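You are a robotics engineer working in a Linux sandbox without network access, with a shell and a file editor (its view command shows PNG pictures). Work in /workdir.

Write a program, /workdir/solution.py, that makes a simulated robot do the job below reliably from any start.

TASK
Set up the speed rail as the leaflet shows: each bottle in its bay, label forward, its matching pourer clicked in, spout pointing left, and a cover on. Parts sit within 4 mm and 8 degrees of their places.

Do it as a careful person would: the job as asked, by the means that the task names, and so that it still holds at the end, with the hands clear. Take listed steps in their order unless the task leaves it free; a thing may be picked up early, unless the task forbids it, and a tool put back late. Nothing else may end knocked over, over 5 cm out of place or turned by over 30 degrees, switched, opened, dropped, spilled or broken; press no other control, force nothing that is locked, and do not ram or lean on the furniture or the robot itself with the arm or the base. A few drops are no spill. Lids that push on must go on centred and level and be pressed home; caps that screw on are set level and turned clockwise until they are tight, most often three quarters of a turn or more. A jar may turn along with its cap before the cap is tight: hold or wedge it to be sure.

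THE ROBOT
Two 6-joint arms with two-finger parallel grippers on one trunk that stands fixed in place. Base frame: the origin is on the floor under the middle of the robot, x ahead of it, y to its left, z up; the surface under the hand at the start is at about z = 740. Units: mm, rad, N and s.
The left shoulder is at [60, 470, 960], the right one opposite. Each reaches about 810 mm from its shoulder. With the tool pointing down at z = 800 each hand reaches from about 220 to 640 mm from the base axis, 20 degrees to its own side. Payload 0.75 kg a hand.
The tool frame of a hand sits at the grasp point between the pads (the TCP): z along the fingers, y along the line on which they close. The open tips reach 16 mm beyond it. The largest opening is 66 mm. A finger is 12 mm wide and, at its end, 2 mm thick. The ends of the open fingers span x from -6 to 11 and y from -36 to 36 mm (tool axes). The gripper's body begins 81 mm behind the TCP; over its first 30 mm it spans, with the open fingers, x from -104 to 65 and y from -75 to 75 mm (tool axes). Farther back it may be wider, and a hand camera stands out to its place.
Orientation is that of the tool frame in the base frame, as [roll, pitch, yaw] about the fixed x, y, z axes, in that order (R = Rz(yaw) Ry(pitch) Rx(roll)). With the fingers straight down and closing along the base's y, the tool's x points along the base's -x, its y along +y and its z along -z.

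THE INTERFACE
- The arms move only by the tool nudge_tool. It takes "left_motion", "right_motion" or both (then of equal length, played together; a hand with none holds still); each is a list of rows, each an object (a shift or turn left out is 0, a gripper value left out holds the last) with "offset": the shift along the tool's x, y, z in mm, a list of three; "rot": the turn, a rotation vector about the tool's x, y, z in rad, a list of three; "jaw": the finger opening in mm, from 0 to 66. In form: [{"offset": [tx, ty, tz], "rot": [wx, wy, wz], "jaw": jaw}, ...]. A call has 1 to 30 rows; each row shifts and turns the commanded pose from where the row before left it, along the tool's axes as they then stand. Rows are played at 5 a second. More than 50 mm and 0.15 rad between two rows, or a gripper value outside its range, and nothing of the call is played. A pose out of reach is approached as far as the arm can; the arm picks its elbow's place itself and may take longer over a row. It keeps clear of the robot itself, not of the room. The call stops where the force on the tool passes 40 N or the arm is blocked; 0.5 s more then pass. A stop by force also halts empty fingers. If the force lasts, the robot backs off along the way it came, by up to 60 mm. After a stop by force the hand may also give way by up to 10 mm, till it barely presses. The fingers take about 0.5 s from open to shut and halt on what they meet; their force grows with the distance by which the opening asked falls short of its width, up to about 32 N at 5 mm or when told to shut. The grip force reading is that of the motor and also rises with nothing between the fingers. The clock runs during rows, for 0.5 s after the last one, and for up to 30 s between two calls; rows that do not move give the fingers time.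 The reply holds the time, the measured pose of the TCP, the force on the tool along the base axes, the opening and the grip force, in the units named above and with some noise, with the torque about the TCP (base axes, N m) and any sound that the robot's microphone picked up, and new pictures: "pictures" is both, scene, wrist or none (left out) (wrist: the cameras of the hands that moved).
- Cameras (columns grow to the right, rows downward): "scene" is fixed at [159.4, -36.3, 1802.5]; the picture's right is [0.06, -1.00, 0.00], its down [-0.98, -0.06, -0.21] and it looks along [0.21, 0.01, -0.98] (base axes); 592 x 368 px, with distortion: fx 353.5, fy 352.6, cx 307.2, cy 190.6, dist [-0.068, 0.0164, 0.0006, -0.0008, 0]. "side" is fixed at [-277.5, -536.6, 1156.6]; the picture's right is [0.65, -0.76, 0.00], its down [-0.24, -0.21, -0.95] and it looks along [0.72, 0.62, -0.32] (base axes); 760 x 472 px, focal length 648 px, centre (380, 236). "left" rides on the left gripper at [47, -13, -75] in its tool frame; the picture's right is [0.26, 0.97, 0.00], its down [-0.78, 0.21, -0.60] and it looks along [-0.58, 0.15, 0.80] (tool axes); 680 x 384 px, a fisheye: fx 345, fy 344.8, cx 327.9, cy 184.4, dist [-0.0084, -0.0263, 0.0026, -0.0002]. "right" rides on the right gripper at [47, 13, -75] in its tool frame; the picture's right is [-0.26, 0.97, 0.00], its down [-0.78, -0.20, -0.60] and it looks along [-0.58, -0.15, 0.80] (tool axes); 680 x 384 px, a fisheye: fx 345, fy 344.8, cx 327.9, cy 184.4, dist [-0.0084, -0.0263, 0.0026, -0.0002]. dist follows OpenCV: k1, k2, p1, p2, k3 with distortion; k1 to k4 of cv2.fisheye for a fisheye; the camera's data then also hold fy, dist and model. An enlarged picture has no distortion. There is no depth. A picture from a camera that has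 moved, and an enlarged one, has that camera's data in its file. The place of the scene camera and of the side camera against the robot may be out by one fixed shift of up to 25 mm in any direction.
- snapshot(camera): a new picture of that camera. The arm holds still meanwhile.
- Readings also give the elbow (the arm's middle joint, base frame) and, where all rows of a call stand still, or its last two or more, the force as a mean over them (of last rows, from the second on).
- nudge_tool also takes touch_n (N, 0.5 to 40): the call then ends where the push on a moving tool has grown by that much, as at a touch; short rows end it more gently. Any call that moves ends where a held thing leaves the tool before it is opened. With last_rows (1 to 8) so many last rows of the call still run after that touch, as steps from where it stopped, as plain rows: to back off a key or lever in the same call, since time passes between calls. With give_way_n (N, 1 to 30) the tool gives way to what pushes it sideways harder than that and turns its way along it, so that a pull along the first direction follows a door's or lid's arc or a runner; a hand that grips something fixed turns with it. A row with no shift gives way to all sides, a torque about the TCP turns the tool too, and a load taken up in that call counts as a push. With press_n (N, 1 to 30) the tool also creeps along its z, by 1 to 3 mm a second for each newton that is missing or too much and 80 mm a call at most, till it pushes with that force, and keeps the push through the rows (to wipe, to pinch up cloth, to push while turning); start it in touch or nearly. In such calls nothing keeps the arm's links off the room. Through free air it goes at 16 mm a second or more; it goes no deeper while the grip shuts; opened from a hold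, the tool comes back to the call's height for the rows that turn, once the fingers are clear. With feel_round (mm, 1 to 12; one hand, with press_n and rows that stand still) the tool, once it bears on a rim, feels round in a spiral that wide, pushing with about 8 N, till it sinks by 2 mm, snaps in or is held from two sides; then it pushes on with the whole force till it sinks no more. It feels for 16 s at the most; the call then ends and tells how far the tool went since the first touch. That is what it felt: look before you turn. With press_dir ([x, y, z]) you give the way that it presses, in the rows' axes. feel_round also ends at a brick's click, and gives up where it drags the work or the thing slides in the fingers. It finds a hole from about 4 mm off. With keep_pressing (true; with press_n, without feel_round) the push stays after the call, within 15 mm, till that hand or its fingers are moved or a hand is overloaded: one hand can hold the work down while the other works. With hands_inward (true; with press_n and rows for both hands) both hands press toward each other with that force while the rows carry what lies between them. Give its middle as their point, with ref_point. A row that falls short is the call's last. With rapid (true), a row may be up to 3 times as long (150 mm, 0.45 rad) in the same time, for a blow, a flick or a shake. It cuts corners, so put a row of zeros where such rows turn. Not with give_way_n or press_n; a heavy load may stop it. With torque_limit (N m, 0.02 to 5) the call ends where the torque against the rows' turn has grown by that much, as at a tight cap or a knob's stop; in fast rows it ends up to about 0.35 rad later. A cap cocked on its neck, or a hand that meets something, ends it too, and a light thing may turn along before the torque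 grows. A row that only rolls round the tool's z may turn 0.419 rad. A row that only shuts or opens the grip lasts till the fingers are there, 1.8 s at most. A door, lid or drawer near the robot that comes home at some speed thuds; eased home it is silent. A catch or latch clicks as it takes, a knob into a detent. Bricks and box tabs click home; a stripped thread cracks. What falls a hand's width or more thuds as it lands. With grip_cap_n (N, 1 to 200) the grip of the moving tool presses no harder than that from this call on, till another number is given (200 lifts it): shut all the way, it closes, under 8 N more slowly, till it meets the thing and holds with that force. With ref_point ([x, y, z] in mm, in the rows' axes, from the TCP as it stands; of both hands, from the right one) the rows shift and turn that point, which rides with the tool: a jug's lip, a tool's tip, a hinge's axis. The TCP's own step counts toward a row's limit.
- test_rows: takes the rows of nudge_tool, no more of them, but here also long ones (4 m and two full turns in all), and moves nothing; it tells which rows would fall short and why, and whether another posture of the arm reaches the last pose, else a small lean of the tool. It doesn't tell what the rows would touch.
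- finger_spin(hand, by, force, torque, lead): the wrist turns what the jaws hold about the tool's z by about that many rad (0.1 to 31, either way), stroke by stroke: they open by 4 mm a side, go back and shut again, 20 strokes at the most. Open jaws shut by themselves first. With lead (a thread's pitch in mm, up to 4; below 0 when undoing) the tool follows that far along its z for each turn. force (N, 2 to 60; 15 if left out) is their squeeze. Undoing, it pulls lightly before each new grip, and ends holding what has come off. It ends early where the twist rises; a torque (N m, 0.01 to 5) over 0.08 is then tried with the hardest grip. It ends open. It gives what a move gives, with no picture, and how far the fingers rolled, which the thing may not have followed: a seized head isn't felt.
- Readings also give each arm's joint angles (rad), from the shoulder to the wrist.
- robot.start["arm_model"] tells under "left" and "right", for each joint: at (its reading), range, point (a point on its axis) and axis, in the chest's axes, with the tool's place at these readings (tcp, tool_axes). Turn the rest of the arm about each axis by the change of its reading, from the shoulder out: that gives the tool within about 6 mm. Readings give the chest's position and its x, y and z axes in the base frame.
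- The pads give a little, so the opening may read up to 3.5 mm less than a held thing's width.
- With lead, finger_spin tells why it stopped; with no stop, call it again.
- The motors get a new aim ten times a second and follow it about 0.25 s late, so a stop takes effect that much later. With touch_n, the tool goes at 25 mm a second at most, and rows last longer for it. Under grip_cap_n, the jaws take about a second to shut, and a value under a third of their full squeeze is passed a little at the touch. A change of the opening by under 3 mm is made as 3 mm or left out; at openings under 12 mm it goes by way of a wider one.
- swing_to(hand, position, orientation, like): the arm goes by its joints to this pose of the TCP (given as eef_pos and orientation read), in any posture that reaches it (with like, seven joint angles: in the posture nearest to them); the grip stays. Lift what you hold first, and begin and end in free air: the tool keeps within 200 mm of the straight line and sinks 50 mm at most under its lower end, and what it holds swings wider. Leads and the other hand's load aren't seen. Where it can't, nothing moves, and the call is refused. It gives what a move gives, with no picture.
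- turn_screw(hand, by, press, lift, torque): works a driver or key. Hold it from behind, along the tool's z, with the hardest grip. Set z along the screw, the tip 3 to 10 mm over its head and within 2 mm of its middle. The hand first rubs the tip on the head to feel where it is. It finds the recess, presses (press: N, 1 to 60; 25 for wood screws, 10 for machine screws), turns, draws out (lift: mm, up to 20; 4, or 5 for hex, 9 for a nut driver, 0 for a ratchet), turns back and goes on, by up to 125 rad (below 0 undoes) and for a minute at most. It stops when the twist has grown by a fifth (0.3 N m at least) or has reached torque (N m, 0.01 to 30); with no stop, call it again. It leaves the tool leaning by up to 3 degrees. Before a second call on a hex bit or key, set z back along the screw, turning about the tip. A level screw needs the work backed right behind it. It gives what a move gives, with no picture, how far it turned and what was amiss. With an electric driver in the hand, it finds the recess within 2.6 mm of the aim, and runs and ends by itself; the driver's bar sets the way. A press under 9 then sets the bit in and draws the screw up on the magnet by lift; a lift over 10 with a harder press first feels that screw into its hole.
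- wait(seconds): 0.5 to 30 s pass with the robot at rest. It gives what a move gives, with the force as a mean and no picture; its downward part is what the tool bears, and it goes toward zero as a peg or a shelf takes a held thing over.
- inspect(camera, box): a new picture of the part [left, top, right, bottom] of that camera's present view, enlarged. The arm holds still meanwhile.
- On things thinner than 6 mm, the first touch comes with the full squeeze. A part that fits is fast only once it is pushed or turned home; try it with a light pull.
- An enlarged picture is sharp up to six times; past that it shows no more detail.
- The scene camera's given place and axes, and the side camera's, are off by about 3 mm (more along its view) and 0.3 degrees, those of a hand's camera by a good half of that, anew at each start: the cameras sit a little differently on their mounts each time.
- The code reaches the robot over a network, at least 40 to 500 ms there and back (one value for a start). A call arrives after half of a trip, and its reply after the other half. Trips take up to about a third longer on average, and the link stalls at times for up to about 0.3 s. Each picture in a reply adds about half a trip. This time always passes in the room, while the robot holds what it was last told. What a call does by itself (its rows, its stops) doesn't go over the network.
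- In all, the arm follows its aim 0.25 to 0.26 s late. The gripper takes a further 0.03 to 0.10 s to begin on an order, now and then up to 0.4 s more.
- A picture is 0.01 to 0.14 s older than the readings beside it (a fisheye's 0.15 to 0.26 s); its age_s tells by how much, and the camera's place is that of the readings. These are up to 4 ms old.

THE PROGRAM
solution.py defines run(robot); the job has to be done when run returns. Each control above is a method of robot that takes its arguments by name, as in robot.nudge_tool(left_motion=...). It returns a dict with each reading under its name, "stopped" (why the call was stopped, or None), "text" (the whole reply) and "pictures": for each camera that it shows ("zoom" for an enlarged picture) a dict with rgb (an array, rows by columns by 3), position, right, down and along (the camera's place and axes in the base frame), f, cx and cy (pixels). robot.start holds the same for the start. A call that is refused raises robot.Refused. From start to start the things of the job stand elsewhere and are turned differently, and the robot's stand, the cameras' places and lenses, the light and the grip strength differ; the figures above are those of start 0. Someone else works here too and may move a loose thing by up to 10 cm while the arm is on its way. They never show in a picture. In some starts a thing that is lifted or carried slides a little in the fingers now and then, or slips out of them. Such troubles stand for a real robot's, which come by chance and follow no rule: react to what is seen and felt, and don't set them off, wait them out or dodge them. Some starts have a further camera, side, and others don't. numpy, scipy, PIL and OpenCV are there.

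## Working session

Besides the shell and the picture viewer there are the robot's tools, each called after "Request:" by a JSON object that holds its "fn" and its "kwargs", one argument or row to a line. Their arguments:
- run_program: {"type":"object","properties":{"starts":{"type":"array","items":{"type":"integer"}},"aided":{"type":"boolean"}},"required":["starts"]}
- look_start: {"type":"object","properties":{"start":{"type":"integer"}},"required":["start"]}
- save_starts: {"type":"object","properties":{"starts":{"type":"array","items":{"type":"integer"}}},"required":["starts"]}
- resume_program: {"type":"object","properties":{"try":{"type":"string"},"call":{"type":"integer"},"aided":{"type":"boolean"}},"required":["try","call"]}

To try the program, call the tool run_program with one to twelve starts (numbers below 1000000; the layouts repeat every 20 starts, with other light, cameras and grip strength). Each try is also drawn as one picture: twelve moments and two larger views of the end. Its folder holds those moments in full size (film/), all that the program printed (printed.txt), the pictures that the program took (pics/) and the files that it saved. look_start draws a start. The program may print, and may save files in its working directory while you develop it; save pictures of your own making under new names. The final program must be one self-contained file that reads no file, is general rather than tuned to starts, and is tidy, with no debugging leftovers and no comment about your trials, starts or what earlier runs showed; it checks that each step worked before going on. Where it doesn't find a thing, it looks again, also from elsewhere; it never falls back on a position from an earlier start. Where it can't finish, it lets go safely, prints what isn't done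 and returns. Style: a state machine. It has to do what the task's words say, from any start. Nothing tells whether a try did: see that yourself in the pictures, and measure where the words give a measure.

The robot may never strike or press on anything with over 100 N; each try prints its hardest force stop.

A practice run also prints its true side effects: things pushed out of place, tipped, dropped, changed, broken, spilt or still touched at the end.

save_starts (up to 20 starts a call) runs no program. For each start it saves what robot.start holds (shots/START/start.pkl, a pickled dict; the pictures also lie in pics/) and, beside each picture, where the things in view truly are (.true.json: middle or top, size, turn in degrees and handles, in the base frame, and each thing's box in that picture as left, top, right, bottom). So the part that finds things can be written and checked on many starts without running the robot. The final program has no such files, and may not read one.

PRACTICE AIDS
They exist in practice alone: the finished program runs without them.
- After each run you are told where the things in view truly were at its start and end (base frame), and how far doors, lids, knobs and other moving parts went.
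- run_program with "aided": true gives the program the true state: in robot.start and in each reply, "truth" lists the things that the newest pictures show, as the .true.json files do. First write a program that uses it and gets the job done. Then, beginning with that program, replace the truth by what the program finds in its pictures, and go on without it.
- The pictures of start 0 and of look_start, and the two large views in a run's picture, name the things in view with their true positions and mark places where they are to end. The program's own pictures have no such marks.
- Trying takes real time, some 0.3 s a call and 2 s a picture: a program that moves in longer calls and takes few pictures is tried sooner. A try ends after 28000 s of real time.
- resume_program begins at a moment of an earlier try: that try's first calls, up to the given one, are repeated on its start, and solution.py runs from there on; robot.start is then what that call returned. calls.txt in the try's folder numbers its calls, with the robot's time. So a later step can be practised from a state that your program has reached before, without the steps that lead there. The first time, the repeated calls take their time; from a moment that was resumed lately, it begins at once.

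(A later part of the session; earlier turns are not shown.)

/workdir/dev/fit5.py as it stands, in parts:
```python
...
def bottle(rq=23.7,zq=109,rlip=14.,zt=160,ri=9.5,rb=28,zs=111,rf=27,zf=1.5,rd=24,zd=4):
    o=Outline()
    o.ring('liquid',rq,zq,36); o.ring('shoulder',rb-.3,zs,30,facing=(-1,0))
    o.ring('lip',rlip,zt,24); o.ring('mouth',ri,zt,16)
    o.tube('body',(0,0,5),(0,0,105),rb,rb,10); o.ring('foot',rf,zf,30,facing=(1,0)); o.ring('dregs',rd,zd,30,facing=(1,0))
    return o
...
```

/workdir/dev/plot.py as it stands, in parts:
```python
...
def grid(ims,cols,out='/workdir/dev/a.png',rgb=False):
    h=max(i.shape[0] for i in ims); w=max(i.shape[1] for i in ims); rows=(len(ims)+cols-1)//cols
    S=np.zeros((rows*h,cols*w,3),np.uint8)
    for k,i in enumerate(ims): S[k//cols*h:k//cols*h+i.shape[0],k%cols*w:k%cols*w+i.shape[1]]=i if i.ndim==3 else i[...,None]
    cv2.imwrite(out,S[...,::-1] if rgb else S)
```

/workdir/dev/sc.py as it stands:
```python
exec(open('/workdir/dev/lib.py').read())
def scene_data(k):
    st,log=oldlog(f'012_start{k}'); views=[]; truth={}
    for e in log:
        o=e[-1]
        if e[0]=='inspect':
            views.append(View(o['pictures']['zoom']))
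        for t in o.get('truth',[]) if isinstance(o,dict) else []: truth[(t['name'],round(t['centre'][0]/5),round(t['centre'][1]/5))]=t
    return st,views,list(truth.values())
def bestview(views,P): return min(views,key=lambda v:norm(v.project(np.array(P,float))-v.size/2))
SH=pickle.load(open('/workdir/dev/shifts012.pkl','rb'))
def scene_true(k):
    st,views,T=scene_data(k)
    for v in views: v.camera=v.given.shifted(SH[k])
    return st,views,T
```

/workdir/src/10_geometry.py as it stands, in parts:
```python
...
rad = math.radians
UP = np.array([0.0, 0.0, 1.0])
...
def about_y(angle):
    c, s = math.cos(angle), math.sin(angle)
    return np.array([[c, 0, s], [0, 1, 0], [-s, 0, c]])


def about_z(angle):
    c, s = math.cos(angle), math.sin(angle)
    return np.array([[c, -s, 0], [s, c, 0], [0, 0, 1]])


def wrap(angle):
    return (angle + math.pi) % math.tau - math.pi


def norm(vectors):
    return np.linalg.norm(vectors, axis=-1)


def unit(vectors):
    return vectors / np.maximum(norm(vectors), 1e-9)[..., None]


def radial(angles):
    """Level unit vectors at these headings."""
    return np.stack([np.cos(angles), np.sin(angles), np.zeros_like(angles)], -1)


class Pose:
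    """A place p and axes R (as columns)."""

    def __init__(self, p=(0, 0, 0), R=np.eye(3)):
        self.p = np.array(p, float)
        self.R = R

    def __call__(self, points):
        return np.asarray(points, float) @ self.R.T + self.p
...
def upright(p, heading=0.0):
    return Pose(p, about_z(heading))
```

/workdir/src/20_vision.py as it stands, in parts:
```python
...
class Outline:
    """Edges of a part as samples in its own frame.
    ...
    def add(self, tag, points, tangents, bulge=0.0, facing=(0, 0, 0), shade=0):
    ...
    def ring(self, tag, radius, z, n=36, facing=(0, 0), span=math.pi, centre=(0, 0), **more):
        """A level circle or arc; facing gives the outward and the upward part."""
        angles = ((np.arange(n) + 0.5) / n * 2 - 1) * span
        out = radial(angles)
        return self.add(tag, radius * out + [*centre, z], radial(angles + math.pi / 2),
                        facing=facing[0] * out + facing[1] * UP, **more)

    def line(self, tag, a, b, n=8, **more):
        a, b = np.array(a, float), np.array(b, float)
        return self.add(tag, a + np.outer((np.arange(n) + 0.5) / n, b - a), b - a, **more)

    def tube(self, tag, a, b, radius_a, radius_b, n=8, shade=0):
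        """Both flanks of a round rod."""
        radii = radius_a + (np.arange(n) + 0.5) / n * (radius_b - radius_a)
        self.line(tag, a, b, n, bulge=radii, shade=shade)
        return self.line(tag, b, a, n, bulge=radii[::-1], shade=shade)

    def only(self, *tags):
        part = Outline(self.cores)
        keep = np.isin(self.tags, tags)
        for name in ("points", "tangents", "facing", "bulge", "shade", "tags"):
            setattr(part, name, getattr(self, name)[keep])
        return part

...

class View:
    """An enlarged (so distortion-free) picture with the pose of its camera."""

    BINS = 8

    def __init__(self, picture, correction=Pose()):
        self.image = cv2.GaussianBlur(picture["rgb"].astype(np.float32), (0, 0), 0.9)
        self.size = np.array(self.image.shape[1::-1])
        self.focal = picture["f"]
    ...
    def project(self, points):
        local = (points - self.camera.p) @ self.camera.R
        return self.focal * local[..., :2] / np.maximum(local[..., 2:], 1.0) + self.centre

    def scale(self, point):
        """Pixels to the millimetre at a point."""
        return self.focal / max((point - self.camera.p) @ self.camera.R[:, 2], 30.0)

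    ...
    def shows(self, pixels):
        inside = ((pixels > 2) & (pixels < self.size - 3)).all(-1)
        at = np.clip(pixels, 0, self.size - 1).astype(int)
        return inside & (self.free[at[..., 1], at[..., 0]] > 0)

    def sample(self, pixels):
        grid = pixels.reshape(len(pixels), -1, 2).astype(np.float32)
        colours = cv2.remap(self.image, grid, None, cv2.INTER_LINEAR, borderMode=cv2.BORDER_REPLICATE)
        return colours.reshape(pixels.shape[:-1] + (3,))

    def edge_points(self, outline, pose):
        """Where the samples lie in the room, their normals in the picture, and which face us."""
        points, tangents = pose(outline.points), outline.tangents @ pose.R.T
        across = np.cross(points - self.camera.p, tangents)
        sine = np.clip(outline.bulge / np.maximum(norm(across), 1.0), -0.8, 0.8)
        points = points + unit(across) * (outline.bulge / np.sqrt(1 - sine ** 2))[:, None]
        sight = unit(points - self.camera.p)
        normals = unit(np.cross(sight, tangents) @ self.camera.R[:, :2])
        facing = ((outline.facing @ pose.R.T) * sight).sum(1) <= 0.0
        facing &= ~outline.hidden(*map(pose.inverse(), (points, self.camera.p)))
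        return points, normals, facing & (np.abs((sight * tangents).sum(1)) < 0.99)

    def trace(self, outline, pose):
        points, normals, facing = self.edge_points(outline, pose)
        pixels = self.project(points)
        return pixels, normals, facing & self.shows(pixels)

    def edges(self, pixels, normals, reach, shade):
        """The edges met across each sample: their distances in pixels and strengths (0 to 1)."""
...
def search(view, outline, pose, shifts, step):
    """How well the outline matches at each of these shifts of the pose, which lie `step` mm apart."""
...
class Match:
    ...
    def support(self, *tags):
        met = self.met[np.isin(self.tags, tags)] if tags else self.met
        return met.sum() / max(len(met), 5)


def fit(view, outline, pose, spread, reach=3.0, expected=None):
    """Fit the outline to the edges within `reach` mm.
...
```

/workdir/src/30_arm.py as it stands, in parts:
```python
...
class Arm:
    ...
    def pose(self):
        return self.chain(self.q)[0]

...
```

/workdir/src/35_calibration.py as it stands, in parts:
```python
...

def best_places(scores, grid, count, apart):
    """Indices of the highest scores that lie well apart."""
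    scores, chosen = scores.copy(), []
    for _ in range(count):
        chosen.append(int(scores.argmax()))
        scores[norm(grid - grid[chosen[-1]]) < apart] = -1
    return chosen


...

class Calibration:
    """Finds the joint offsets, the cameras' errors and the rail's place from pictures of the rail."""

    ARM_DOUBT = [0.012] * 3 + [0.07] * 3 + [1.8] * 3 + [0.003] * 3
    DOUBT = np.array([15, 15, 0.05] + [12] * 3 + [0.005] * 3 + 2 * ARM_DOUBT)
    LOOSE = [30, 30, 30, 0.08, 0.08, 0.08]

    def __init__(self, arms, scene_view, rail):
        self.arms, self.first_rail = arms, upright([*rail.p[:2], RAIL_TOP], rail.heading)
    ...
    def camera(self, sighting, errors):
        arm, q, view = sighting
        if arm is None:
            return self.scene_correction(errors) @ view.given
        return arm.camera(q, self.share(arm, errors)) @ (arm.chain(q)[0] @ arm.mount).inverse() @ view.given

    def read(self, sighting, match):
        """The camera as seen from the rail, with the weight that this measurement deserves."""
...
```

View /workdir/dev/a.png

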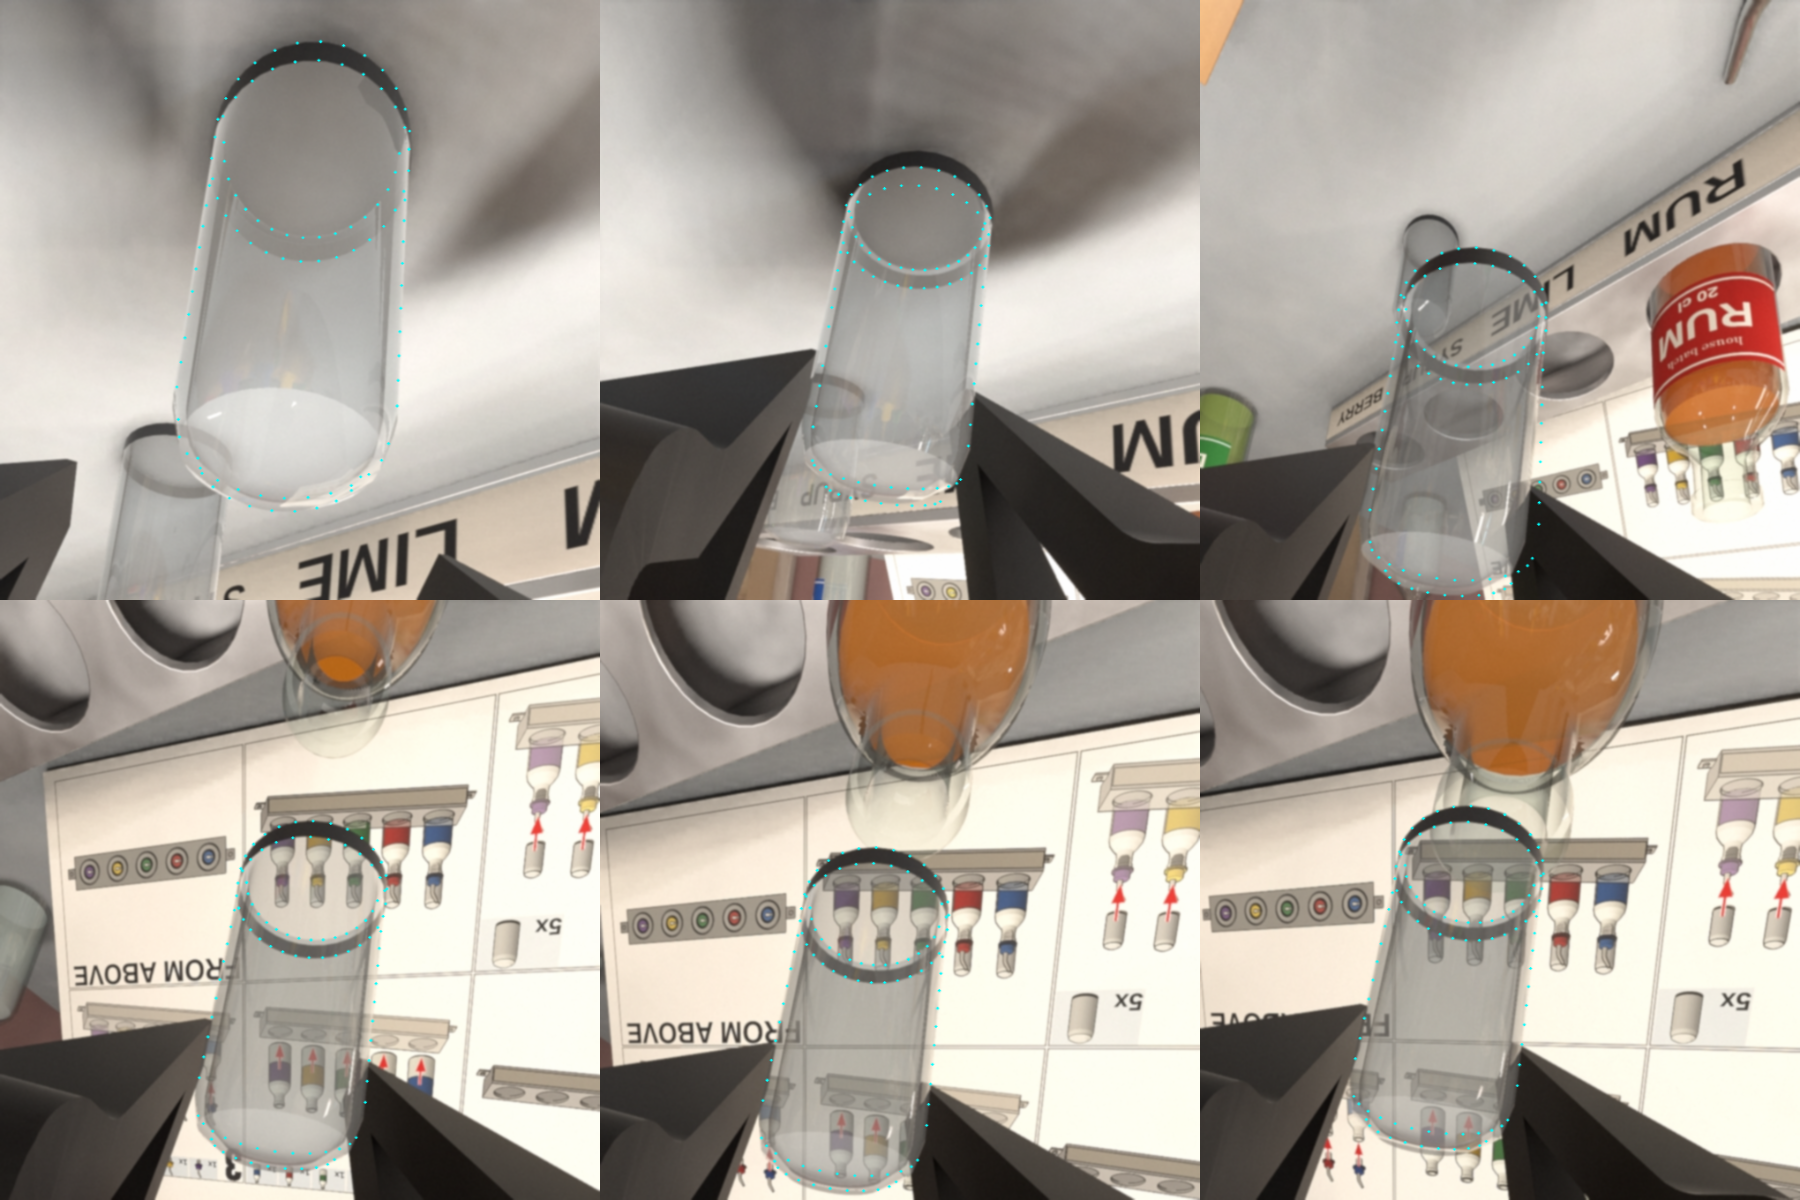

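```bash
cd /workdir; cat > dev/t.py <<'E'
exec(open('/workdir/dev/sc.py').read())
ims=[]
X,Y=np.meshgrid(np.arange(950,100,-2.),np.arange(700,-550,-2.),indexing='ij'); P=np.stack([X,Y,0*X+740],-1)
for k in (0,1,2,4,5,9):
    st,views,T=scene_true(k)
    px=np.array([v.project(P) for v in views]); d=np.array([(np.abs(p-v.size/2)/v.size).max(-1) for p,v in zip(px,views)]); b=d.argmin(0)
    im=np.zeros(P.shape,np.uint8)
    for i,v in enumerate(views): im[(b==i)&(d[i]<.5)]=np.clip(v.sample(px[i]),0,255)[(b==i)&(d[i]<.5)]
    ims.append(im); print(k,views[0].camera.p)
grid(ims,3,rgb=True)
E
python dev/t.py; sed -n 1,40p dev/leaf.py
```

```text
0 [ 168.76  -44.36 1797.84]
1 [  76.35   -4.27 1772.49]
2 [ 280.86   29.46 2125.6 ]
4 [ 557.16  -62.46 1762.12]
5 [ 129.74 -165.68 1756.78]
9 [ 149.44  130.94 1770.99]
import sys; sys.path.insert(0,'/workdir/dev')
from base import *
from scipy.optimize import least_squares
from scipy.ndimage import map_coordinates, gaussian_filter
def gray(p): return cv2.cvtColor(p['rgb'],cv2.COLOR_RGB2GRAY)
def camR(p): 
    M=np.array([p['right'],p['down'],p['along']]).T; U,_,V=np.linalg.svd(M); return U@V
def rect(pic,p,R,S=2,W=420,H=297):
    xs,ys=np.meshgrid((np.arange(W*S)+.5)/S-W/2,(np.arange(int(H*S))+.5)/S-H/2)
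    P=p+xs.reshape(-1,1)*R[:,0]+ys.reshape(-1,1)*R[:,1]
    uv=project(pic,P).astype(np.float32).reshape(xs.shape+(2,))
    uv[((P-pic['position'])@pic['along']<1).reshape(xs.shape)]=-100
    uv-=0.5*HALF
    return cv2.remap(gray(pic),uv[...,0],uv[...,1],cv2.INTER_LINEAR),uv
HALF=1
if __name__=='__main__':
    st,log=pickle.load(open('runs/004_start0/log.pkl','rb'))
    pic=[o for n,t,k,o in log if t=='leaf'][0]['pictures']['zoom']
    g=gray(pic).astype(float)
    C=np.array([(52,47),(483,119),(436,355),(91,294)],float); lines=[]
    for i in range(4):
        a,b=C[i],C[(i+1)%4]; d=(b-a)/np.linalg.norm(b-a); n=np.array([d[1],-d[0]]); pts=[]
        for t in np.linspace(.05,.95,60):
            s=np.arange(-3,3.01,.25); q=a+(b-a)*t+s[:,None]*n
            v=map_coordinates(g,[q[:,1],q[:,0]],order=3); gr=-np.gradient(v); w=np.clip(gr-gr.max()*.4,0,None); pts.append((q*w[:,None]).sum(0)/w.sum())
        l=cv2.fitLine(np.array(pts,np.float32),cv2.DIST_HUBER,0,.01,.01).ravel(); lines.append(np.cross([l[2],l[3],1],[l[2]+l[0],l[3]+l[1],1]))
    C=np.array([(lambda x:x[:2]/x[2])(np.cross(lines[i-1],lines[i])) for i in range(4)])+.5; print(C)
    def model(x):
        R=rz(x[3])@ry(x[4])@np.array([[0,-1,0],[0,0,-1],[1,0,0.]]).T
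        return x[:3],R
    def res(x):
        p,R=model(x); h=x[5]/2
        return (project(pic,[p+a*210*R[:,0]+b*h*R[:,1] for a,b in((-1,-1),(1,-1),(1,1),(-1,1))])-C).ravel()
    r=least_squares(res,[600,80,873,-.1,.4,297]); print(r.x,np.degrees(r.x[3:5]),r.fun)
    p,R=model(r.x)
    acc=0;wt=0
    for n,t,k,o in log:
        if t in('leaf','leaf6'):
            z=o['pictures']['zoom']; im,uv=rect(z,p,R); H,W=z['rgb'].shape[:2]
            w=np.clip(np.minimum(np.minimum(uv[...,0],W-1-uv[...,0]),np.minimum(uv[...,1],H-1-uv[...,1])),0,30)*(1 if t=='leaf6' else .02)
```

View /workdir/dev/a.png

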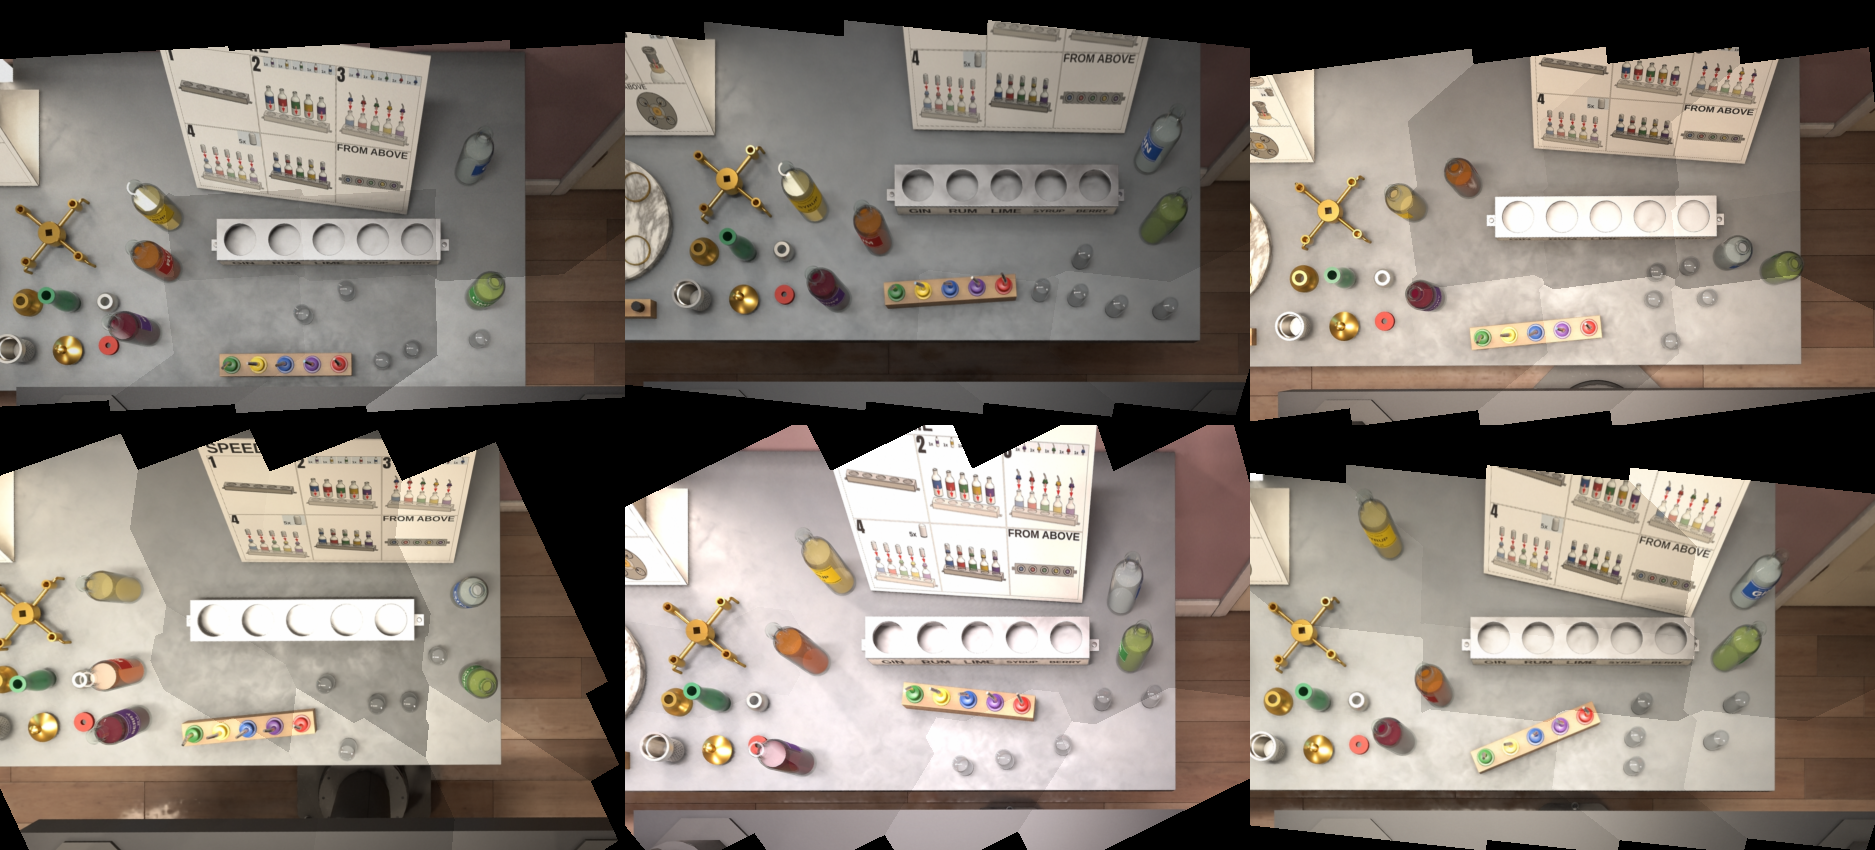

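```bash
cd /workdir; cat > src/25_parts.py <<'E'


# --------------------------------------------------------------------- parts

TABLE, BAY_FLOOR, BLOCK_TOP, RAIL_TOP = 740.0, 744.0, 772.0, 783.0
BAY_PITCH, HOLE_PITCH = 85.0, 52.0
DRINKS = ("gin", "rum", "lime", "syrup", "berry")   # the bays from left to right
LABEL_SPAN = rad(77.2)
SPOUT_TIP = np.array([8.6, 0.0, 55.5])
LEAFLET_WIDTH, LEAFLET_DEPTH, LEAFLET_HEIGHT = 420.0, 150.0, 262.0


def rectangle(outline, half_x, half_y, spacing):
    corners = [(half_x, -half_y, 0), (half_x, half_y, 0), (-half_x, half_y, 0), (-half_x, -half_y, 0)]
    for k, half in enumerate((half_y, half_x) * 2):
        outline.line("side", corners[k], corners[(k + 1) % 4], max(8, round(2 * half / spacing)))
    return outline


def rail_outline():
    """The rail's top plate, from its middle."""
    outline = rectangle(Outline(), 40, 215, 14)
    for bay in range(-2, 3):
        outline.ring("hole", 31.0, 0, 28, centre=(0, BAY_PITCH * bay))
    return outline


def leaflet_outline():
    """The leaning sheet, from the middle of its lower edge."""
    half = LEAFLET_WIDTH / 2
    corners = [(0, half, 0), (0, -half, 0), (LEAFLET_DEPTH, -half, LEAFLET_HEIGHT), (LEAFLET_DEPTH, half, LEAFLET_HEIGHT)]
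    outline = Outline()
    for k in range(4):
        outline.line("side", corners[k], corners[(k + 1) % 4], 25, shade=-1)
    return outline


def bottle_outline():
    """From the middle of the foot, with the label towards x."""
    outline = Outline()
    outline.ring("foot", 27.7, 2.5, 24, facing=(1, 0)).tube("foot", (0, 0, 5), (0, 0, 45), 27.9, 27.9, 5)
    outline.tube("body", (0, 0, 45), (0, 0, 107), 28.0, 28.0, 10).ring("body", 27.6, 110, 24, facing=(-1, 0))
    outline.ring("liquid", 23.5, 110, 36)
    outline.ring("neck", 14.0, 160, 20).tube("neck", (0, 0, 138), (0, 0, 150), 12.5, 12.5, 3)
    outline.tube("neck", (0, 0, 151), (0, 0, 159), 14.0, 14.0, 2)
    for z in (50.0, 52.4, 53.6, 98.4, 99.6, 102.0):
        outline.ring("label", 28.3, z, 12, facing=(1, 0), span=LABEL_SPAN)
    for out in radial(np.array([-LABEL_SPAN, LABEL_SPAN])):
        outline.line("seam", 28.3 * out + 55 * UP, 28.3 * out + 97 * UP, 12, facing=out)
    return outline


def pourer_outline():
    """From the middle of the flange's underside, with the spout towards x."""
    outline = Outline([(12.4, 3.2, 15.7), (16.4, 0.0, 2.9)])
    outline.ring("flange", 17.0, 0.3, 36, facing=(1, 0)).ring("flange", 16.8, 2.8, 36, facing=(-1, 0))
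    outline.ring("collar", 12.85, 3.2, 24, facing=(1, 0)).ring("collar", 12.55, 15.9, 24, facing=(-1, 0))
    outline.tube("collar", (0, 0, 5), (0, 0, 15), 12.85, 12.85, 5)
    bend = np.array([-2.6, 0.0, 35.5])
    along = unit(SPOUT_TIP - bend)
    outline.tube("spout", (-2.6, 0, 21), bend - 2 * UP, 4.2, 3.7, 6).tube("spout", bend + 2 * along, SPOUT_TIP, 3.6, 2.6, 10)
    axes = about_y(math.acos(along[2]))
    angles = np.arange(12) * math.tau / 12
    return outline.add("tip", SPOUT_TIP + 2.6 * radial(angles) @ axes.T, radial(angles + math.pi / 2) @ axes.T)


def cover_outline():
    """From the middle of the rim, which has a dark band."""
    outline = Outline()
    outline.ring("band", 16.5, 0, 30, facing=(1, 0), shade=1).ring("band", 16.5, 4, 30, facing=(1, 0), shade=-1)
    outline.ring("back", 14.8, 0, 20, facing=(-1, 0), shade=-1).ring("back", 16.4, 4, 20, facing=(-1, 0))
    outline.tube("wall", (0, 0, 6), (0, 0, 54), 16.1, 16.1, 8)
    return outline.ring("top", 15.8, 56, 24, facing=(-1, 0))


RAIL, LEAFLET, BLOCK = rail_outline(), leaflet_outline(), rectangle(Outline(), 22, 128, 8)
E
cat > dev/t.py <<'E'
exec(open('/workdir/dev/sc.py').read())
import time
BO=bottle_outline().only('foot','body','liquid','neck'); CO=cover_outline(); PO=pourer_outline()
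def chroma(c): return c/np.maximum(c.sum(-1,keepdims=True),1)
liq={n:[] for n in DRINKS}; lab={n:[] for n in DRINKS}; side={n:[] for n in DRINKS}; pc={}
for k in range(10):
    st,views,T=scene_true(k)
    for n in DRINKS:
        t=[t for t in T if t['name'].startswith(n)][0]; v=bestview(views,t['centre']); p=upright(np.array(t['centre'])-[0,0,80],rad(t['yaw']-90))
        a=np.radians(np.arange(0,360,10.)); d=np.concatenate([r*radial(a)+110*UP for r in (8,14,20)])
        c=chroma(v.sample(v.project(p(d)))); sat=norm(c-1/3); liq[n].append(np.median(c[sat>=np.median(sat)],0))
        f=((radial(a)@p.R.T)*unit((v.camera.p-p.p)*[1,1,0])).sum(-1)>.3
        for i in np.where(f)[0]:
            c=np.median(chroma(v.sample(v.project(p(28.3*radial(a[i])+np.arange(56,97,3.)[:,None]*UP)))),0)
            w=abs(wrap(a[i]))
            if w<rad(71): lab[n].append(c)
            elif w>rad(85): side[n].append(c)
    for t in T:
        if t['name'].endswith('pourer'):
            v=bestview(views,t['centre']); p=upright(np.array(t['centre'][:2]+[772])); c=chroma(v.sample(v.project(p(np.r_[9.5*radial(a)+16*UP,15*radial(a)+3*UP])))); sat=norm(c-1/3)
            pc.setdefault(t['name'],[]).append(np.median(c[sat>=np.median(sat)],0))
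for nm,D in (('liquid',liq),('label',lab),('side',side),('pourer',pc)):
    for n,c in D.items(): c=np.array(c); print(nm,n,len(c),np.median(c,0).round(3),c.min(0),c.max(0))
E
python dev/t.py
```

```text
liquid gin 10 [0.34 0.34 0.32] [0.33 0.33 0.3 ] [0.36 0.35 0.33]
liquid rum 10 [0.53 0.33 0.14] [0.38 0.31 0.13] [0.56 0.33 0.28]
liquid lime 10 [0.38 0.4  0.22] [0.37 0.39 0.2 ] [0.39 0.41 0.23]
liquid syrup 10 [0.41 0.36 0.23] [0.38 0.36 0.22] [0.42 0.37 0.26]
liquid berry 10 [0.52 0.22 0.26] [0.37 0.21 0.24] [0.54 0.31 0.32]
label gin 58 [0.27 0.31 0.41] [0.14 0.3  0.33] [0.34 0.33 0.56]
label rum 50 [0.55 0.25 0.2 ] [0.4  0.16 0.12] [0.71 0.32 0.28]
label lime 57 [0.32 0.41 0.26] [0.25 0.34 0.22] [0.35 0.52 0.31]
label syrup 77 [0.5  0.4  0.09] [0.42 0.36 0.06] [0.52 0.42 0.22]
label berry 83 [0.36 0.25 0.38] [0.34 0.2  0.33] [0.39 0.31 0.45]
side gin 76 [0.34 0.34 0.31] [0.33 0.33 0.29] [0.37 0.35 0.33]
side rum 85 [0.4  0.32 0.28] [0.34 0.29 0.18] [0.52 0.34 0.33]
side lime 80 [0.36 0.37 0.27] [0.33 0.33 0.23] [0.38 0.4  0.34]
side syrup 60 [0.39 0.35 0.26] [0.34 0.33 0.21] [0.43 0.36 0.32]
side berry 54 [0.36 0.33 0.31] [0.33 0.25 0.24] [0.49 0.34 0.33]
pourer blue pourer 10 [0.24 0.31 0.46] [0.21 0.3  0.44] [0.25 0.31 0.48]
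pourer red pourer 10 [0.58 0.22 0.2 ] [0.53 0.21 0.18] [0.6  0.25 0.22]
pourer green pourer 10 [0.29 0.44 0.26] [0.28 0.44 0.25] [0.31 0.46 0.28]
pourer yellow pourer 10 [0.42 0.39 0.19] [0.38 0.37 0.15] [0.46 0.4  0.26]
pourer purple pourer 10 [0.36 0.25 0.4 ] [0.34 0.23 0.38] [0.37 0.25 0.43]
```

```bash
cd /workdir; python - <<'E'
p='src/20_vision.py'; s=open(p).read()
s=s.replace('''    def edge_points(self, outline, pose):''','''    def tints(self, points):
        """The colour at each point as shares of red, green and blue, less those of the picture's grey."""
        everywhere = shares(self.image[::8, ::8].reshape(-1, 3))
        greyest = everywhere[norm(everywhere - 1 / 3).argsort()[:len(everywhere) // 2]]
        return shares(self.sample(self.project(points))) - np.median(greyest, 0)

    def edge_points(self, outline, pose):''')
s=s.replace('''class View:''','''def shares(colours):
    return (colours + 1) / (colours + 1).sum(-1, keepdims=True)


def off_tint(tints, tint, least, most):
    """How far the tints lie from a range of strengths of one tint."""
    strength = np.clip(tints @ tint / (tint @ tint + 1e-9), least, most)
    return norm(tints - strength[..., None] * tint)


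class View:''')
c=open('src/35_calibration.py').read()
i=c.index('def best_places'); j=c.index('class Calibration')
s+='\n\n'+c[i:j].rstrip()+'\n'
open('src/35_calibration.py','w').write(c[:i]+c[j:])
open(p,'w').write(s)
E
cat > src/27_kinds.py <<'E'


class Kind:
    """What the parts of one sort share: their looks, their bulk and the way to hold them."""

    tints = None

    def colour_misfits(self, view, pose):
        """How badly the part's colour fits that of each bay."""
        tints = view.tints(pose(self.colour_spots))[view.shows(view.project(pose(self.colour_spots)))]
        if len(tints) < 8:
            return np.zeros(len(DRINKS))
        tint = np.median(tints[norm(tints) >= np.quantile(norm(tints), 0.6)], 0)
        return np.array([off_tint(tint, known, 0.35, 1.6) for known in self.tints])


def spots(*rings):
    return np.concatenate([radius * radial(np.arange(24) * math.tau / 24) + z * UP for radius, z in rings])


class Bottle(Kind):
    name = "bottle"
    outline = bottle_outline()
    plain = outline.only("foot", "body", "liquid", "neck")
    colour_spots = spots((10, 110), (16, 110), (20, 110))
    tints = np.array([(0, 0, 0), (19, -1, -18), (4, 6, -10), (7, 2, -9), (18, -12, -6)]) / 100
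    label_tints = np.array([(-19, -3, 22), (34, -17, -17), (-9, 16, -7), (17, 7, -24), (2, -13, 11)]) / 100

    def turn_of(self, view, pose, bay):
        """Where the label faces, and the doubt about that, from the colours round the bottle."""
        angles = np.radians(np.arange(0, 360, 2.0))
        band = pose.p + 28.3 * radial(angles)[:, None] + np.arange(56, 97, 2.0)[:, None] * UP
        tints = view.tints(band)
        likeness = off_tint(tints, self.tints[bay], 0, 1.1) - off_tint(tints, self.label_tints[bay], 0.55, 1.5)
        likeness = np.quantile(np.clip(likeness / 0.03, -1, 1), 0.7, axis=1)
        facing = (radial(angles) * unit((view.camera.p - band[:, 0]) * [1, 1, 0])).sum(1)
        weights = np.clip(2 * facing - 0.4, 0, 1) * view.shows(view.project(band)).mean(1)
        odds = (np.abs(wrap(angles[:, None] - angles)) < LABEL_SPAN) @ (weights * likeness)
        return mean_angle(angles, np.exp(odds - odds.max()))


class Pourer(Kind):
    name = "pourer"
    outline = pourer_outline()
    plain = outline.only("flange", "collar")
    colour_spots = spots((9.5, 16), (15, 3))
    tints = np.array([(-10, -3, 13), (24, -12, -12), (-5, 10, -5), (8, 5, -13), (2, -9, 7)]) / 100

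    def turn_of(self, view, pose, bay):
        """Where the spout points, and the doubt about that."""
        spout = self.outline.only("spout", "tip")
        angles = np.radians(np.arange(0, 360, 5.0))
        width = max(1.0, 0.5 * view.scale(pose.p))
        odds = np.zeros(len(angles))
        for k, angle in enumerate(angles):
            pixels, normals, shown = view.trace(spout, Pose(pose.p, about_z(angle - pose.heading) @ pose.R))
            if shown.any():
                where, strength = view.edges(pixels[shown], normals[shown], 3 * width, spout.shade[shown])
                odds[k] = (strength * np.exp(-0.5 * (where / width) ** 2)).max(1).sum()
        return mean_angle(angles, np.exp(odds - odds.max()))


class Cover(Kind):
    name = "cover"
    outline = plain = cover_outline()


BOTTLE, POURER, COVER = Bottle(), Pourer(), Cover()
E
python - <<'E'
p='/workdir/src/10_geometry.py'; s=open(p).read()
s=s.replace('''class Pose:''','''def mean_angle(angles, weights):
    """The weighted mean of these angles and their spread round it."""
    mean = math.atan2(weights @ np.sin(angles), weights @ np.cos(angles))
    return mean, math.sqrt(weights @ wrap(angles - mean) ** 2 / weights.sum())


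class Pose:''')
open(p,'w').write(s)
E
cat > dev/t.py <<'E'
exec(open('/workdir/dev/sc.py').read())
import time
PN=['blue','red','green','yellow','purple']
for k in range(10):
    st,views,T=scene_true(k); s='';s2='';s3=''
    for b,n in enumerate(DRINKS):
        t=[t for t in T if t['name'].startswith(n)][0]; v=bestview(views,t['centre']); p=upright(np.array(t['centre'])-[0,0,80])
        p=fit(v,BOTTLE.plain,p,[3,3,1,.003,.003,.001]).pose
        a,d=BOTTLE.turn_of(v,p,b); c=BOTTLE.colour_misfits(v,p); s+=f' {np.degrees(wrap(a-rad(t["yaw"]-90))):4.0f}±{np.degrees(d):2.0f}'; s3+=f' {c[b]:.2f}/{np.delete(c,b).min():.2f}'
        t=[t for t in T if t['name'].startswith(PN[b])][0]; v=bestview(views,t['centre']); p=upright(t['centre'][:2]+[772])
        p=fit(v,POURER.plain,p,[3,3,1,.003,.003,.001]).pose
        a,d=POURER.turn_of(v,p,b); c=POURER.colour_misfits(v,p); s2+=f' {np.degrees(wrap(a-rad(t["yaw"]+180))):4.0f}±{np.degrees(d):2.0f} ({c[b]:.2f}/{np.delete(c,b).min():.2f})'
    print(k,s,'|',s3,'|',s2)
E
python dev/t.py
```

```text
0     0± 3   -1± 3  -33±30    3± 3   -1± 3 |  0.01/0.04 0.00/0.10 0.01/0.06 0.01/0.03 0.00/0.14 |     0± 3 (0.01/0.19)   -1±56 (0.01/0.25)    3± 3 (0.00/0.14)    4±78 (0.01/0.18)  179±16 (0.03/0.11)
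1     0± 3    2± 3   35±23    5± 9    1± 3 |  0.01/0.04 0.00/0.10 0.01/0.06 0.01/0.04 0.00/0.13 |     2± 3 (0.01/0.14)   82±73 (0.01/0.27)   -5± 9 (0.01/0.12)  114±39 (0.02/0.17)    8±42 (0.02/0.10)
2     2±14   33±23  -36±25    2± 3    2±10 |  0.01/0.05 0.01/0.12 0.01/0.06 0.01/0.04 0.00/0.14 |     0± 3 (0.01/0.18)    4± 5 (0.00/0.22)    1± 3 (0.00/0.14)   -1±47 (0.03/0.08)    1±63 (0.01/0.10)
3     0± 3   34±25    9±22   -7± 9    6± 9 |  0.01/0.04 0.00/0.09 0.01/0.06 0.01/0.04 0.00/0.14 |     6±23 (0.00/0.16)    3±16 (0.01/0.24)   -4± 1 (0.00/0.13)  146±14 (0.00/0.15)    1±22 (0.02/0.10)
4   -30±26   -3± 3   -4±12    6±22    6± 9 |  0.01/0.05 0.04/0.01 0.01/0.06 0.01/0.03 0.00/0.12 |     0±32 (0.01/0.16)   -6±33 (0.00/0.19)    2± 3 (0.01/0.14)   -0±13 (0.01/0.08) -107±66 (0.01/0.09)
5    31±26   14±22    2± 3    5± 3   -2± 3 |  0.01/0.04 0.00/0.08 0.01/0.06 0.00/0.03 0.04/0.03 |     4± 9 (0.00/0.16)   -1±13 (0.02/0.24)    3± 6 (0.01/0.12)  140±31 (0.02/0.13)   -3±15 (0.02/0.10)
6     1± 3    0±12   -1± 3   -2± 3    1± 3 |  0.01/0.04 0.00/0.09 0.01/0.06 0.01/0.04 0.00/0.13 |     3± 3 (0.01/0.16)   -6±94 (0.00/0.21)    1± 5 (0.01/0.13)   -0±11 (0.00/0.12)   -5± 7 (0.01/0.10)
7     0± 3    0± 3    1± 3   29±22    7±10 |  0.01/0.05 0.00/0.09 0.01/0.06 0.01/0.03 0.00/0.14 |    -1± 2 (0.01/0.16)   -2± 5 (0.00/0.20)   -1± 1 (0.00/0.13)  152±32 (0.01/0.13)   -4±14 (0.01/0.09)
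8   -32±23   -1± 3    2± 3    2± 3   30±23 |  0.01/0.05 0.01/0.11 0.01/0.06 0.01/0.04 0.00/0.14 |     0± 2 (0.01/0.15)   41±73 (0.01/0.26)    4± 2 (0.00/0.13)    8± 3 (0.01/0.14)    1± 8 (0.01/0.10)
9    -0± 3    1± 3   25±27    2± 3   20±23 |  0.02/0.05 0.00/0.10 0.01/0.06 0.01/0.04 0.00/0.14 |    -2± 2 (0.01/0.16)   -0± 3 (0.01/0.26)    2± 1 (0.00/0.13)    6± 2 (0.01/0.06)    2± 3 (0.00/0.10)
```

```bash
cd /workdir; python - <<'E'
p='/workdir/src/27_kinds.py'; s=open(p).read()
i=s.index('    tints = None'); j=s.index('def spots')
s=s[:i]+'''    def colour_misfits(self, view, pose):
        """How badly the part's colours fit those of each bay."""
        points = pose(self.colour_spots)
        tints = view.tints(points)[view.shows(view.project(points))]
        return np.array([np.min([off_tint(tints, tint, 0, 1.5) for tint in known], 0).sum() / max(len(tints), 1)
                         for known in self.tints])


'''+s[j:]
s=s.replace('''spots((10, 110), (16, 110), (20, 110))
    tints = np.array([(0, 0, 0), (19, -1, -18), (4, 6, -10), (7, 2, -9), (18, -12, -6)]) / 100
    label_tints = np.array([(-19, -3, 22), (34, -17, -17), (-9, 16, -7), (17, 7, -24), (2, -13, 11)]) / 100
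''','''spots((12, 110), (19, 110), (15, 60), (15, 10))
    tints = np.array([[(0, 0, 0), (-19, -3, 22)], [(19, -1, -18), (34, -17, -17)], [(4, 6, -10), (-9, 16, -7)],
                      [(7, 2, -9), (17, 7, -24)], [(18, -12, -6), (2, -13, 11)]]) / 100   # liquid and label
''')
s=s.replace('''        likeness = off_tint(tints, self.tints[bay], 0, 1.1) - off_tint(tints, self.label_tints[bay], 0.55, 1.5)
''','''        liquid, label = self.tints[bay]
        likeness = off_tint(tints, liquid, 0, 1.1) - off_tint(tints, label, 0.55, 1.5)
''')
s=s.replace("np.array([(-10, -3, 13), (24, -12, -12), (-5, 10, -5), (8, 5, -13), (2, -9, 7)]) / 100","np.array([[(-10, -3, 13)], [(24, -12, -12)], [(-5, 10, -5)], [(8, 5, -13)], [(2, -9, 7)]]) / 100")
open(p,'w').write(s)
E
sed -i 's/{c\[b\]:.2f}\/{np.delete(c,b).min():.2f}/{c[b]*1e3:.0f}\/{np.delete(c,b).min()*1e3:.0f}/g' dev/t.py; python dev/t.py | cut -d'|' -f2,3
cat > dev/t2.py <<'E'
exec(open('/workdir/dev/sc.py').read())
import time
for k in range(10):
    st,views,T=scene_true(k); G=np.array([(x,y,0) for x in np.arange(180,740,3.) for y in np.arange(-420,500,3.)])
    px=np.array([np.abs(v.project(G+780*UP)-v.size/2)/v.size for v in views]).max(-1); b=px.argmin(0)
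    for nm,O in (('bottle',BOTTLE.plain),('cover',COVER.plain.only('band','wall','top'))):
        t0=time.time(); sc=np.zeros(len(G))
        for i,v in enumerate(views):
            if (b==i).any(): sc[b==i]=search(v,O,upright([0,0,740]),G[b==i],3)
        tr=np.array([t['centre'][:2] for t in T if nm in t['name']]); out=''
        for i in best_places(sc,G,10,30):
            m=fit(views[b[i]],O,upright(G[i]+740*UP),[4,4,1,.003,.003,.001],4); d=norm(tr-m.pose.p[:2]).min()
            out+=f' {sc[i]:.2f}/{m.support():.2f}'+(f'*{d:.1f}' if d<8 else f'({G[i][0]:.0f},{G[i][1]:.0f})')
        print(k,nm,f'{time.time()-t0:.1f}s',out)
E
python dev/t2.py
```

```text
  10/23 12/97 13/59 4/40 6/31 |     0± 3 (8/109)   -1±56 (8/160)    3± 3 (13/80)    4±78 (16/130)  179±16 (16/67)
  10/47 12/89 12/49 3/45 8/43 |     2± 3 (8/104)   82±73 (12/192)   -5± 9 (14/85)  114±39 (24/138)    8±42 (14/76)
  9/8 13/71 13/46 1/31 7/41 |     0± 3 (7/102)    4± 5 (4/111)    1± 3 (9/82)   -1±47 (20/64)    1±63 (14/60)
  10/2 14/68 12/48 3/50 8/51 |     6±23 (5/111)    3±16 (11/172)   -4± 1 (10/77)  146±14 (8/118)    1±22 (15/72)
  8/15 13/48 15/55 2/32 6/46 |     0±32 (7/110)   -6±33 (4/129)    2± 3 (13/90)   -0±13 (14/55) -107±66 (11/69)
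  7/3 15/74 10/52 3/39 7/6 |     4± 9 (8/111)   -1±13 (11/172)    3± 6 (18/88)  140±31 (20/94)   -3±15 (13/76)
  9/3 15/72 13/60 3/49 7/51 |     3± 3 (9/112)   -6±94 (7/153)    1± 5 (19/90)   -0±11 (10/86)   -5± 7 (12/74)
  8/43 13/88 13/54 2/30 8/40 |    -1± 2 (10/108)   -2± 5 (3/131)   -1± 1 (14/79)  152±32 (17/102)   -4±14 (12/72)
  10/7 14/95 14/57 2/38 9/24 |     0± 2 (6/115)   41±73 (9/182)    4± 2 (10/96)    8± 3 (9/109)    1± 8 (10/74)
  9/44 11/76 15/48 3/51 7/25 |    -2± 2 (6/111)   -0± 3 (7/174)    2± 1 (7/85)    6± 2 (9/47)    2± 3 (9/69)
0 bottle 1.0s  0.34/0.68*0.6 0.33/0.73*0.4 0.33/0.72*0.7 0.31/0.62*0.5 0.29/0.66*1.2 0.17/0.34(216,9) 0.17/0.35(216,54) 0.15/0.23(708,-3) 0.14/0.25(492,336) 0.14/0.24(618,-3)
0 cover 0.4s  0.41/0.46*1.1 0.40/0.51*1.1 0.36/0.35(222,72) 0.35/0.55*0.7 0.35/0.36*2.1 0.34/0.39*0.2 0.31/0.54(222,21) 0.27/0.46(222,126) 0.25/0.29(696,9) 0.24/0.26(606,150)
1 bottle 0.9s  0.38/0.73*0.9 0.36/0.71*0.9 0.35/0.64*0.6 0.34/0.62*0.5 0.34/0.74*0.4 0.19/0.30(714,6) 0.15/0.25(408,483) 0.14/0.23(324,135) 0.14/0.23(336,-48) 0.13/0.18(324,414)
1 cover 0.4s  0.46/0.50*0.2 0.45/0.47*0.7 0.44/0.47*0.6 0.42/0.47*0.4 0.42/0.49*0.8 0.26/0.28(441,447) 0.26/0.36(372,-3) 0.25/0.36(366,102) 0.25/0.28(645,-351) 0.24/0.31(477,495)
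2 bottle 0.9s  0.37/0.69*2.4 0.35/0.71*1.3 0.35/0.75*1.5 0.34/0.74*2.2 0.32/0.78*1.3 0.23/0.42(498,-9) 0.21/0.39(495,72) 0.18/0.39(498,-90) 0.18/0.22(285,114) 0.18/0.28(693,12)
2 cover 0.4s  0.41/0.60(285,126) 0.41/0.59(291,75) 0.39/0.76(294,24) 0.39/0.51*1.4 0.38/0.49*0.7 0.37/0.41*0.9 0.37/0.32(282,180) 0.36/0.40*0.9 0.35/0.42*1.8 0.31/0.33(390,423)
3 bottle 0.9s  0.38/0.76*0.3 0.37/0.74*0.3 0.35/0.57*0.8 0.35/0.70*1.5 0.31/0.73*0.4 0.16/0.27(597,294) 0.14/0.25(210,171) 0.14/0.26(216,315) 0.14/0.33(678,96) 0.14/0.24(213,219)
3 cover 0.4s  0.44/0.54*1.1 0.44/0.56*0.6 0.44/0.49*0.8 0.43/0.55*0.8 0.38/0.51*0.2 0.34/0.26(579,-177) 0.27/0.39(240,240) 0.27/0.32(657,249) 0.26/0.33(243,345) 0.25/0.40(237,189)
4 bottle 0.9s  0.37/0.70*1.0 0.33/0.66*1.4 0.32/0.69*2.0 0.30/0.70*1.5 0.29/0.64*1.0 0.22/0.27(564,-81) 0.18/0.38(561,84) 0.18/0.32(381,72) 0.15/0.25(561,3) 0.15/0.18(708,72)
4 cover 0.4s  0.39/0.54*1.4 0.36/0.57*2.0 0.35/0.53*1.4 0.34/0.51*1.1 0.33/0.46*0.8 0.30/0.31(621,-252) 0.30/0.33(450,426) 0.27/0.23(720,63) 0.26/0.25(723,-81) 0.26/0.27(201,-93)
5 bottle 1.0s  0.36/0.72*1.1 0.35/0.73*0.7 0.33/0.69*0.3 0.33/0.63*0.3 0.30/0.71*0.4 0.13/0.23(357,-60) 0.13/0.19(273,-171) 0.13/0.20(603,237) 0.13/0.22(645,60) 0.12/0.28(681,-99)
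5 cover 0.4s  0.41/0.47*1.5 0.39/0.52*1.5 0.36/0.56*1.1 0.33/0.61*1.6 0.33/0.55*0.9 0.28/0.23(666,54) 0.27/0.26(585,-288) 0.27/0.29(282,333) 0.25/0.34(468,-312) 0.24/0.22(513,-195)
6 bottle 1.1s  0.37/0.72*1.5 0.37/0.76*0.7 0.35/0.65*0.8 0.31/0.69*0.7 0.28/0.68*0.8 0.16/0.26(699,-78) 0.15/0.20(663,147) 0.15/0.24(603,120) 0.14/0.27(288,132) 0.14/0.24(666,-27)
6 cover 0.5s  0.43/0.53*1.5 0.41/0.50*1.1 0.41/0.43*1.5 0.39/0.44*0.8 0.38/0.61*1.6 0.29/0.32(669,72) 0.27/0.29(606,-288) 0.25/0.32(681,-69) 0.24/0.36(663,-36) 0.24/0.21(465,-57)
7 bottle 1.1s  0.38/0.75*0.4 0.35/0.72*1.0 0.34/0.73*0.7 0.32/0.62*0.5 0.32/0.62*0.3 0.19/0.26(219,162) 0.17/0.22(735,21) 0.15/0.18(285,-42) 0.15/0.18(264,-192) 0.15/0.32(639,15)
7 cover 0.4s  0.43/0.55*1.2 0.42/0.52*0.3 0.42/0.53*0.9 0.39/0.49*0.7 0.39/0.42*0.7 0.28/0.24(615,168) 0.28/0.33(252,291) 0.28/0.43(240,132) 0.27/0.32(636,-186) 0.27/0.40(243,186)
8 bottle 1.0s  0.35/0.66*0.5 0.35/0.67*0.4 0.35/0.67*0.6 0.35/0.62*1.5 0.33/0.67*0.9 0.16/0.25(243,171) 0.15/0.25(681,-15) 0.15/0.26(291,-12) 0.15/0.26(279,36) 0.15/0.25(651,-15)
8 cover 0.4s  0.45/0.44*0.5 0.44/0.42*0.4 0.43/0.46*0.3 0.39/0.51*0.6 0.38/0.50*0.5 0.31/0.38(291,84) 0.29/0.29(648,132) 0.29/0.23(255,423) 0.29/0.31(339,420) 0.29/0.36(306,33)
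9 bottle 1.0s  0.36/0.67*2.0 0.34/0.71*0.9 0.33/0.68*0.4 0.31/0.72*0.6 0.29/0.61*0.9 0.16/0.31(300,132) 0.16/0.26(318,87) 0.16/0.21(189,462) 0.15/0.20(492,126) 0.15/0.27(672,-84)
9 cover 0.4s  0.43/0.51*1.6 0.41/0.47*0.8 0.41/0.52*1.4 0.40/0.53*1.3 0.40/0.52*1.0 0.32/0.24(678,69) 0.32/0.45(324,132) 0.30/0.38(345,84) 0.30/0.39(303,177) 0.29/0.32(648,-36)
```

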